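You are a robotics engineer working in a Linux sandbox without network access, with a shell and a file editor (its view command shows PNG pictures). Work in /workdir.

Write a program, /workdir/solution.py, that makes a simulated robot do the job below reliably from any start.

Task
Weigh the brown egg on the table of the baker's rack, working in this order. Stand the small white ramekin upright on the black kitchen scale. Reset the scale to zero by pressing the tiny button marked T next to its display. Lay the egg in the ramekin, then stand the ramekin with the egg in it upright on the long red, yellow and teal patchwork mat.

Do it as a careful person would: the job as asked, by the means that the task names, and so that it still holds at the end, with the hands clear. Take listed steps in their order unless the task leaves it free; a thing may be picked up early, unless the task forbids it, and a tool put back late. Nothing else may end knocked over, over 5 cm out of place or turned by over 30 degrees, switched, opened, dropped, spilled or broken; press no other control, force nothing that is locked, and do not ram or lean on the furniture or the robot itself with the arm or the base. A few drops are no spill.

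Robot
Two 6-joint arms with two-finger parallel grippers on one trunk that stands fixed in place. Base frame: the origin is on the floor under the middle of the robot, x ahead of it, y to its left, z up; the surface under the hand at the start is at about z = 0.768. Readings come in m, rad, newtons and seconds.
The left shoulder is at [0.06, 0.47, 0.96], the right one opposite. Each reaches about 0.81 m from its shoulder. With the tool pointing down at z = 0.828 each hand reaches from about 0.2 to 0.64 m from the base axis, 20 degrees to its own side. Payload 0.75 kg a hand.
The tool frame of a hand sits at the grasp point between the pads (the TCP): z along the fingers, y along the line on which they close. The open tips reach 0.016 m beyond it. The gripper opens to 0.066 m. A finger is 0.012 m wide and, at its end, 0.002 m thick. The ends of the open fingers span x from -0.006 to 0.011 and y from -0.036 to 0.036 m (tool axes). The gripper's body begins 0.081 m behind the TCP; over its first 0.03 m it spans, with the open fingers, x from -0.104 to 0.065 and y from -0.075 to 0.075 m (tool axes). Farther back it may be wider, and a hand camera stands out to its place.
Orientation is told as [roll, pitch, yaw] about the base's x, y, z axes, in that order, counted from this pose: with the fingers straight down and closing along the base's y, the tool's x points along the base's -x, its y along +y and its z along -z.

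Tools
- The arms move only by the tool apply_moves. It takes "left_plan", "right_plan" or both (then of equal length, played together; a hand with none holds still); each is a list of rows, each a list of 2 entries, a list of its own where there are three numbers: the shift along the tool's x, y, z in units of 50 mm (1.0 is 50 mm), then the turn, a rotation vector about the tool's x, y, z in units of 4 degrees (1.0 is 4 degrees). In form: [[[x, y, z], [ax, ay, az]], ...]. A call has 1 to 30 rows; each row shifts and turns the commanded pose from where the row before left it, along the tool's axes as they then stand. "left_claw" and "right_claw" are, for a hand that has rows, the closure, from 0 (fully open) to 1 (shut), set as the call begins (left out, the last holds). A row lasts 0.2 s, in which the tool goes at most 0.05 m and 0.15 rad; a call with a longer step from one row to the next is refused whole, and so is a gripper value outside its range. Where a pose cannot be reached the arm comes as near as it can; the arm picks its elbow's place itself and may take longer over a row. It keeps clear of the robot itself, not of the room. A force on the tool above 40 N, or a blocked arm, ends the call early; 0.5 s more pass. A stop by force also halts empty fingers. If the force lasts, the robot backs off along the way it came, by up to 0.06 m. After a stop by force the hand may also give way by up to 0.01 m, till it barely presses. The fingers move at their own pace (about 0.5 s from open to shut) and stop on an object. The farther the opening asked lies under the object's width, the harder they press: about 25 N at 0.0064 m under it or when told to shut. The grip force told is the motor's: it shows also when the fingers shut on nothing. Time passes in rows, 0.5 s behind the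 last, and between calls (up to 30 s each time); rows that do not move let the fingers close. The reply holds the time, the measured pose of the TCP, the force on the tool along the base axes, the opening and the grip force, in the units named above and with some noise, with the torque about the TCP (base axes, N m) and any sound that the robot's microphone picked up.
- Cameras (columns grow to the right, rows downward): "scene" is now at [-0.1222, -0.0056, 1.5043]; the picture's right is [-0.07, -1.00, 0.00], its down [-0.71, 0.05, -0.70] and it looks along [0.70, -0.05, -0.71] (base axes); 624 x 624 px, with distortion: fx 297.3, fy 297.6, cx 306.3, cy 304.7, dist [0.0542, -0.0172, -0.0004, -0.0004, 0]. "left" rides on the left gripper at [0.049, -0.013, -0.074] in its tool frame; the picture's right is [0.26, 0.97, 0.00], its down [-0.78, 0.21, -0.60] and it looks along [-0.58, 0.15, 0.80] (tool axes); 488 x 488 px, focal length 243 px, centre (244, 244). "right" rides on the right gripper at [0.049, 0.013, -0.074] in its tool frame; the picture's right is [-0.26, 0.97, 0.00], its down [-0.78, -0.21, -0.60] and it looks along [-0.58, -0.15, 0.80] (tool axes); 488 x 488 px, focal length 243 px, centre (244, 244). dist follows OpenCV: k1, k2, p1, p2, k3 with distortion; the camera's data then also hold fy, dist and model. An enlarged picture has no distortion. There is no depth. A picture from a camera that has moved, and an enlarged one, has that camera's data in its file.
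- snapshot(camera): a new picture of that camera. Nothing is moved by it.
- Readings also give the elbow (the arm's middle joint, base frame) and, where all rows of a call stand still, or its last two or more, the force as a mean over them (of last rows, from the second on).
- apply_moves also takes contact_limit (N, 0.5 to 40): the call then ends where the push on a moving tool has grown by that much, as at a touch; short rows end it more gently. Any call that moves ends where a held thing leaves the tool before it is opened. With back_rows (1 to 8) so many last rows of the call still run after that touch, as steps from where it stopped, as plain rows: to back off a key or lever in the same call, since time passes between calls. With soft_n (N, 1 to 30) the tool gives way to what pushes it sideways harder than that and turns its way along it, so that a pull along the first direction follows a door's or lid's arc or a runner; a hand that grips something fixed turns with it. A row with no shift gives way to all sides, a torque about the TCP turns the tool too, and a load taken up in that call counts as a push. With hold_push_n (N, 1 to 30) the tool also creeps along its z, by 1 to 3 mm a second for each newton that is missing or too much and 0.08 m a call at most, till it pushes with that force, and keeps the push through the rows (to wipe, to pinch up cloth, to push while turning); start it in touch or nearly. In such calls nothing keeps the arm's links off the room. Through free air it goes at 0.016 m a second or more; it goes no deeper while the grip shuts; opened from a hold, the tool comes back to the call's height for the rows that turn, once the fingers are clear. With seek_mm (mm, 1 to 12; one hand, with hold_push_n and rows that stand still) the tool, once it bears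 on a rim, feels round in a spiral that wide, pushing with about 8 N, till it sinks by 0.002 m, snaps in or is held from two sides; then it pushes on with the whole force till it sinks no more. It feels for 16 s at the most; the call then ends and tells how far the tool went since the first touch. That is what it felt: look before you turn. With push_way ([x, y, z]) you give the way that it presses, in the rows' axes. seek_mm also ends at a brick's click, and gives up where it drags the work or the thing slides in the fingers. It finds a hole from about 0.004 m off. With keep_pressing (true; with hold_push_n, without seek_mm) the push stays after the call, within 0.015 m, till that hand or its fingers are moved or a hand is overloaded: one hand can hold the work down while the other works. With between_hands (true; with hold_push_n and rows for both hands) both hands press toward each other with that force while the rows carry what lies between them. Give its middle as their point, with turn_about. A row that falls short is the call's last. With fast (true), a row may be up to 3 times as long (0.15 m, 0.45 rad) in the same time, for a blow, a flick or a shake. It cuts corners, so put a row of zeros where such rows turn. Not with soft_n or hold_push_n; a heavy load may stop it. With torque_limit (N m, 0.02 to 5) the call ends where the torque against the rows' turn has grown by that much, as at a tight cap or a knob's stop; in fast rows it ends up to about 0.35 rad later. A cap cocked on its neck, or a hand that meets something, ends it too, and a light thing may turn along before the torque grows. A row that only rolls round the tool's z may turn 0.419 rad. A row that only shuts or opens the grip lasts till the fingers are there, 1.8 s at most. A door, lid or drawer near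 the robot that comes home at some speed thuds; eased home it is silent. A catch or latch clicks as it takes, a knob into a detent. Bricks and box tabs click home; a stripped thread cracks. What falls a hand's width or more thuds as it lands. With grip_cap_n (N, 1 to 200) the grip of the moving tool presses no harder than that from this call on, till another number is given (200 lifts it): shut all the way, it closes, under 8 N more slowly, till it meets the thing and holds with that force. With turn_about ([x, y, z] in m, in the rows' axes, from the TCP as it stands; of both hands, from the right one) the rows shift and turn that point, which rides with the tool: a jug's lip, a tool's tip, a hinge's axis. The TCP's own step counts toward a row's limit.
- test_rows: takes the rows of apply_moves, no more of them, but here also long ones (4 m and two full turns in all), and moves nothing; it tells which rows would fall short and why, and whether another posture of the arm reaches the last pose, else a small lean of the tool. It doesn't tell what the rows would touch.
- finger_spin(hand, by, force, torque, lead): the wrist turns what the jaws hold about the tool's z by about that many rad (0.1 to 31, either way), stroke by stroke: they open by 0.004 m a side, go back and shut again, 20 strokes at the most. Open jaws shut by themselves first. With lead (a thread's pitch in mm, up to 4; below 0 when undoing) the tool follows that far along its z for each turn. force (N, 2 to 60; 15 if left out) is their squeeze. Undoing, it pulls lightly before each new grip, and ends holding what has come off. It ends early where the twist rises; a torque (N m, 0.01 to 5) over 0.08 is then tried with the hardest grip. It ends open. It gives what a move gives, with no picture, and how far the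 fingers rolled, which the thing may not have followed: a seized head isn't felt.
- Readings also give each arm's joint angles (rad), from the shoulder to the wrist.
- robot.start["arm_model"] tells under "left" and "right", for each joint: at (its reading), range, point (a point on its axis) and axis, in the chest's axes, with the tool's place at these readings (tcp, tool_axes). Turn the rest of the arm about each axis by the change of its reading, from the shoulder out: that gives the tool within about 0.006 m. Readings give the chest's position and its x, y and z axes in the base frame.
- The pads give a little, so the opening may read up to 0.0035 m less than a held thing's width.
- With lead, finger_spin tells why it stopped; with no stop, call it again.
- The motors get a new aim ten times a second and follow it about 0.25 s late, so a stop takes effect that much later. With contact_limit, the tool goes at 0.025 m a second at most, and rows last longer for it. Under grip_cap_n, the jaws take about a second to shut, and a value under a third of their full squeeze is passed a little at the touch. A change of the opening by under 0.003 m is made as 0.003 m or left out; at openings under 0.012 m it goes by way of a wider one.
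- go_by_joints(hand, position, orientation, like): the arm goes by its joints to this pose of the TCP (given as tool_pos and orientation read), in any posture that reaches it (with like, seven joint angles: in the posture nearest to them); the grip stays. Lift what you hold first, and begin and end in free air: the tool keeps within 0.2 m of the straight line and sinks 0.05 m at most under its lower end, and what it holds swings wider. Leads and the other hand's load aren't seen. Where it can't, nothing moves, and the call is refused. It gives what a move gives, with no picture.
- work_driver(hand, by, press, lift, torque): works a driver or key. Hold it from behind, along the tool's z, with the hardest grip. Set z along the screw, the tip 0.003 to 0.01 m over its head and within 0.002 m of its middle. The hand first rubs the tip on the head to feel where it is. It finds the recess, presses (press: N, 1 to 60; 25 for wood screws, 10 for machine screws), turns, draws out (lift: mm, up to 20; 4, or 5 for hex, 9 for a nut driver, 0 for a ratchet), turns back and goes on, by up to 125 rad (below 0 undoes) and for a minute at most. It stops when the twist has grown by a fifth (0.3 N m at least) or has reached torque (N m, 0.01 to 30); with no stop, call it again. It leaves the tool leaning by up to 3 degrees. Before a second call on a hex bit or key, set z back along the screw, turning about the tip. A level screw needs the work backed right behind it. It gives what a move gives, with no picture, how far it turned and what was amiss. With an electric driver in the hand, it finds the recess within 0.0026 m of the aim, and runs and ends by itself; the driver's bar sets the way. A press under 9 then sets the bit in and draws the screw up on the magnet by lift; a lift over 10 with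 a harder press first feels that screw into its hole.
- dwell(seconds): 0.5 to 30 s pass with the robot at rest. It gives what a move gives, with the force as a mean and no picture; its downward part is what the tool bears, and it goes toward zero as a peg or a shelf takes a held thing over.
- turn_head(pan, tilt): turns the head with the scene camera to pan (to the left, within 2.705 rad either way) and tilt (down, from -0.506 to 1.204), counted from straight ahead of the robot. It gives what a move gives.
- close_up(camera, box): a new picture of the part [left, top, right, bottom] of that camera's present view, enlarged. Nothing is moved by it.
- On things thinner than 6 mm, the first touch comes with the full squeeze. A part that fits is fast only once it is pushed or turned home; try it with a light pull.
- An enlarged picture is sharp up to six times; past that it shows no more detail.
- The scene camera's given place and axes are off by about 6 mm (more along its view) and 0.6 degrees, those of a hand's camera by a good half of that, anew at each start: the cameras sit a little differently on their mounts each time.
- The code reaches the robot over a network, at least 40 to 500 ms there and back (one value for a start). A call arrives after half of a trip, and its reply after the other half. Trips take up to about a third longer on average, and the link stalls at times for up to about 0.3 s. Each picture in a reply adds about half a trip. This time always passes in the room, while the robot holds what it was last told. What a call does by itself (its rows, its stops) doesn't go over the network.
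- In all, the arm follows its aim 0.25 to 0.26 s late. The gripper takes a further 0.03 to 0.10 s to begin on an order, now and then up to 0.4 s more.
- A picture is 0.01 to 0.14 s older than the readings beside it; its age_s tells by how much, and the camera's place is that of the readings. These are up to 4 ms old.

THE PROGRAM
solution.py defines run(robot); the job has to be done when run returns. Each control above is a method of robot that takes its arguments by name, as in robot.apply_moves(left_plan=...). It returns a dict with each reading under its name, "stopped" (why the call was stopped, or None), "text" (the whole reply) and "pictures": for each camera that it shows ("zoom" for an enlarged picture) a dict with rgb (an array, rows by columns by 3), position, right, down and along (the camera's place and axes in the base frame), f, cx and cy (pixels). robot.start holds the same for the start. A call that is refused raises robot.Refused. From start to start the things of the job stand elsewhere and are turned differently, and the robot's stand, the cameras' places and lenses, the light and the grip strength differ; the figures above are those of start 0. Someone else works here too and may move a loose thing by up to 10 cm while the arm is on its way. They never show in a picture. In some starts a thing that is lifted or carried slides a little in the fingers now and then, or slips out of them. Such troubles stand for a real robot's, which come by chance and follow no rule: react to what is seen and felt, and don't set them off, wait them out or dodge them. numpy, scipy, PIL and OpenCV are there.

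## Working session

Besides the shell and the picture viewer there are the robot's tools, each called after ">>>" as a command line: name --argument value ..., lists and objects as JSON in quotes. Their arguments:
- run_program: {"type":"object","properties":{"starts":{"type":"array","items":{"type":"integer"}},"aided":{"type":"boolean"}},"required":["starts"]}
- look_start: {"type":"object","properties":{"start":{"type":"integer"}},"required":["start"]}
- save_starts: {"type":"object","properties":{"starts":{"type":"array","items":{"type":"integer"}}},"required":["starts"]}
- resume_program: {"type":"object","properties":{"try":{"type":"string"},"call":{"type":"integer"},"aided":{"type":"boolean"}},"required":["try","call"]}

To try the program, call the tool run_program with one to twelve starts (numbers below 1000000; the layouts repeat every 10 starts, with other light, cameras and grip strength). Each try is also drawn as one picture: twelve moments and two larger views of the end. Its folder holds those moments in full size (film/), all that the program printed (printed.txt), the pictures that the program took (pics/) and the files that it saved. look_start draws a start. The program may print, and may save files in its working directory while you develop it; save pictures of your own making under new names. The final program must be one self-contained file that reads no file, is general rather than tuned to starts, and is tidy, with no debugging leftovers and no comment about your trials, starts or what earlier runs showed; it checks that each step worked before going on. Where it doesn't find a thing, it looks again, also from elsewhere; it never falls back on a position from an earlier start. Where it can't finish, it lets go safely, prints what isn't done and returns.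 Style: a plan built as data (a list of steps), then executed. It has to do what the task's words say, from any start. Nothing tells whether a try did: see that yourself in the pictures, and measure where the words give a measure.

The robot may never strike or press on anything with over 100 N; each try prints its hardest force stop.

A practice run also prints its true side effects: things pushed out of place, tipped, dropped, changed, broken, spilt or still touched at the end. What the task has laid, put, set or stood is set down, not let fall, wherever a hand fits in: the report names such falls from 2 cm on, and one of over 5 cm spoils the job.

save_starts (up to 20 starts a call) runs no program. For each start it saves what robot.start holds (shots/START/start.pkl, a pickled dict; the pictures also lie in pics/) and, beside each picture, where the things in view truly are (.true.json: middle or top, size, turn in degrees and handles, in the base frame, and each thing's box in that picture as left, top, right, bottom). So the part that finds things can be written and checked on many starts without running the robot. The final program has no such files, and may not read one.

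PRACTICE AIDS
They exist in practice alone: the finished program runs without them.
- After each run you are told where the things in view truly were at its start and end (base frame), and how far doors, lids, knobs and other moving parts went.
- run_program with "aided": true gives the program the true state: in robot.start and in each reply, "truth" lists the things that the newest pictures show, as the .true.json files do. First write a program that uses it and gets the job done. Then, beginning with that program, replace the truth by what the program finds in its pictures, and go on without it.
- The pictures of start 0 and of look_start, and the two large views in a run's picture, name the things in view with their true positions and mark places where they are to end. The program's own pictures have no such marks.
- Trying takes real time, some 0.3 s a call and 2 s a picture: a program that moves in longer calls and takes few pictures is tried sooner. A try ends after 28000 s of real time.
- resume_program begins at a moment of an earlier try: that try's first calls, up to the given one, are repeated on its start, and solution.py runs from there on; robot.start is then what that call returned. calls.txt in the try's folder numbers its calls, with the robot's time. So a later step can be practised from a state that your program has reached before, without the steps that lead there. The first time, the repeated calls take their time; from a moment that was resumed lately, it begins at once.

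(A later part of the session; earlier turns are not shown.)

View /workdir/m0.png

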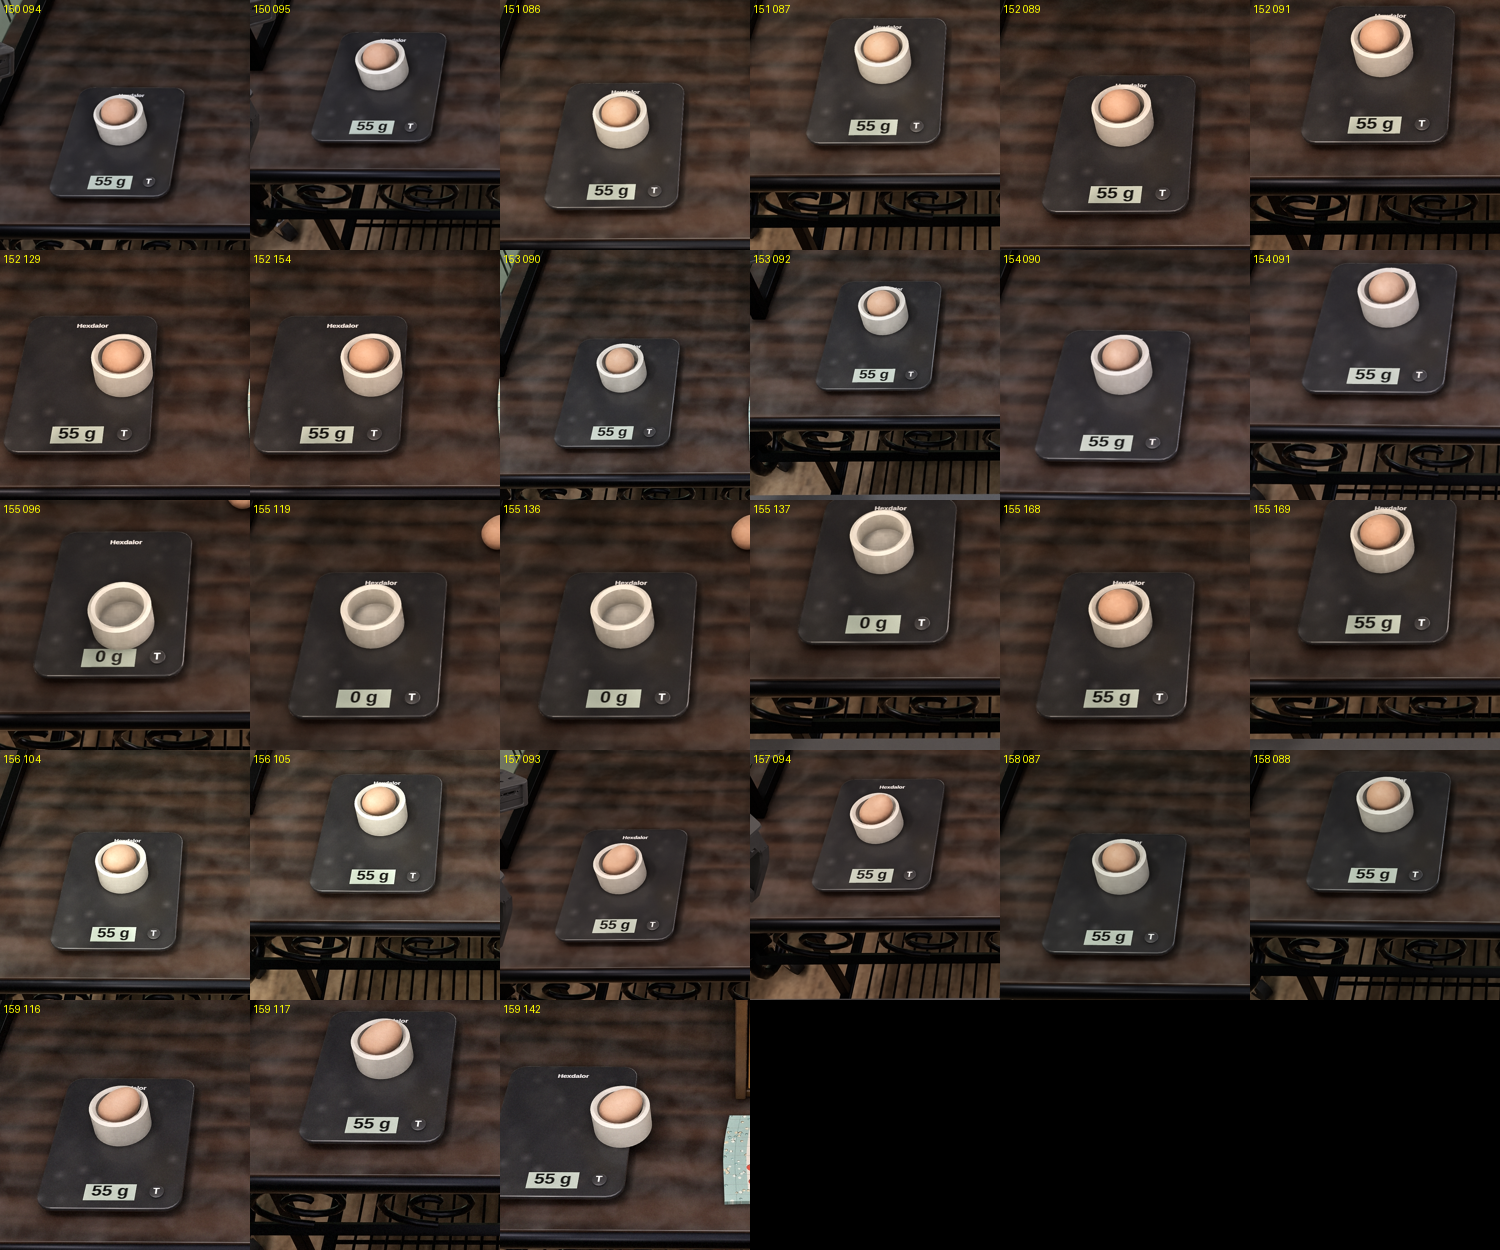

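View /workdir/runs/045_start155/film.png

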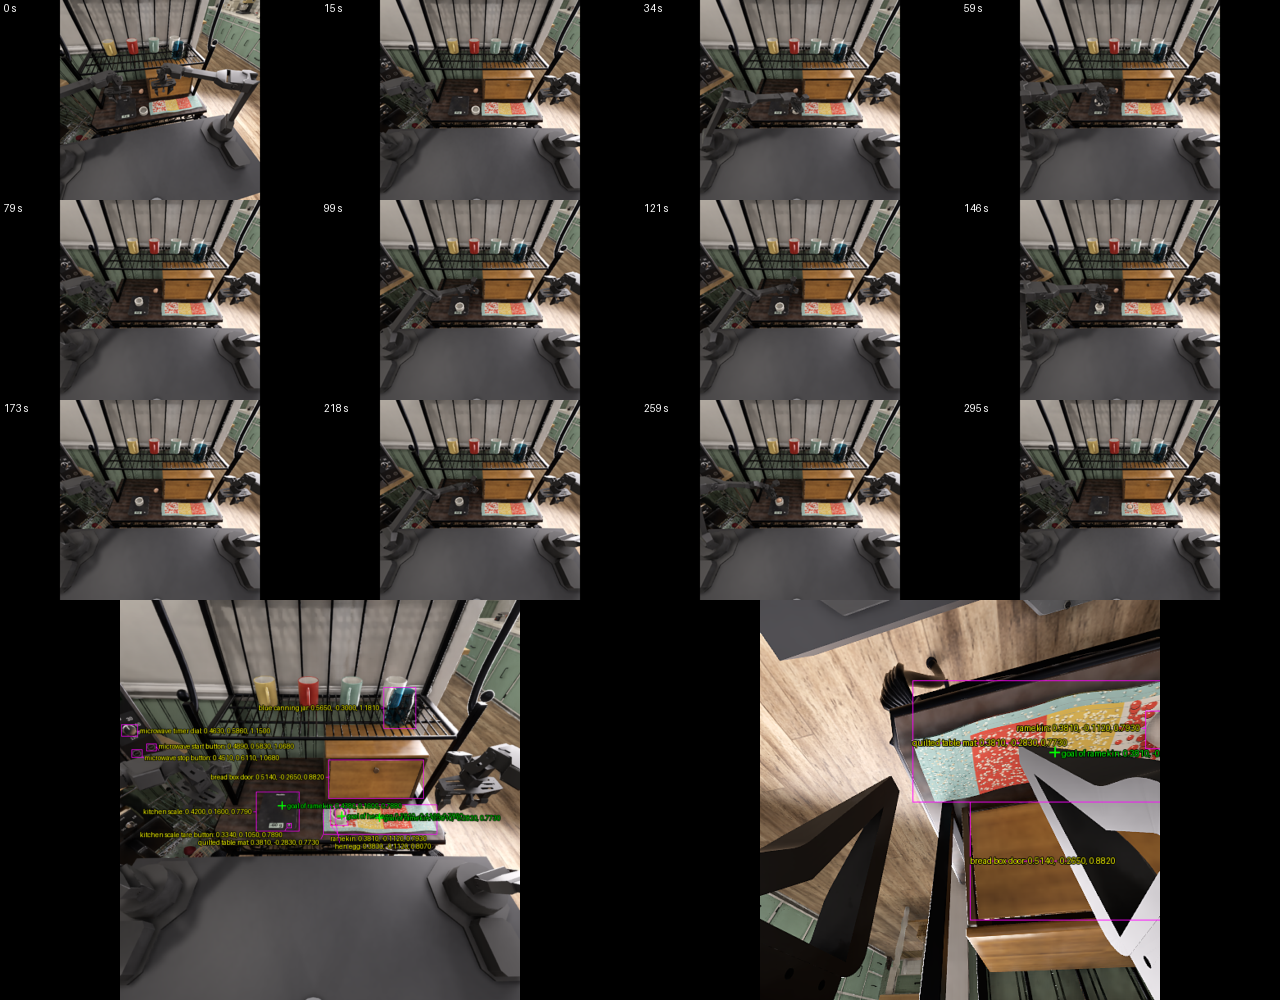

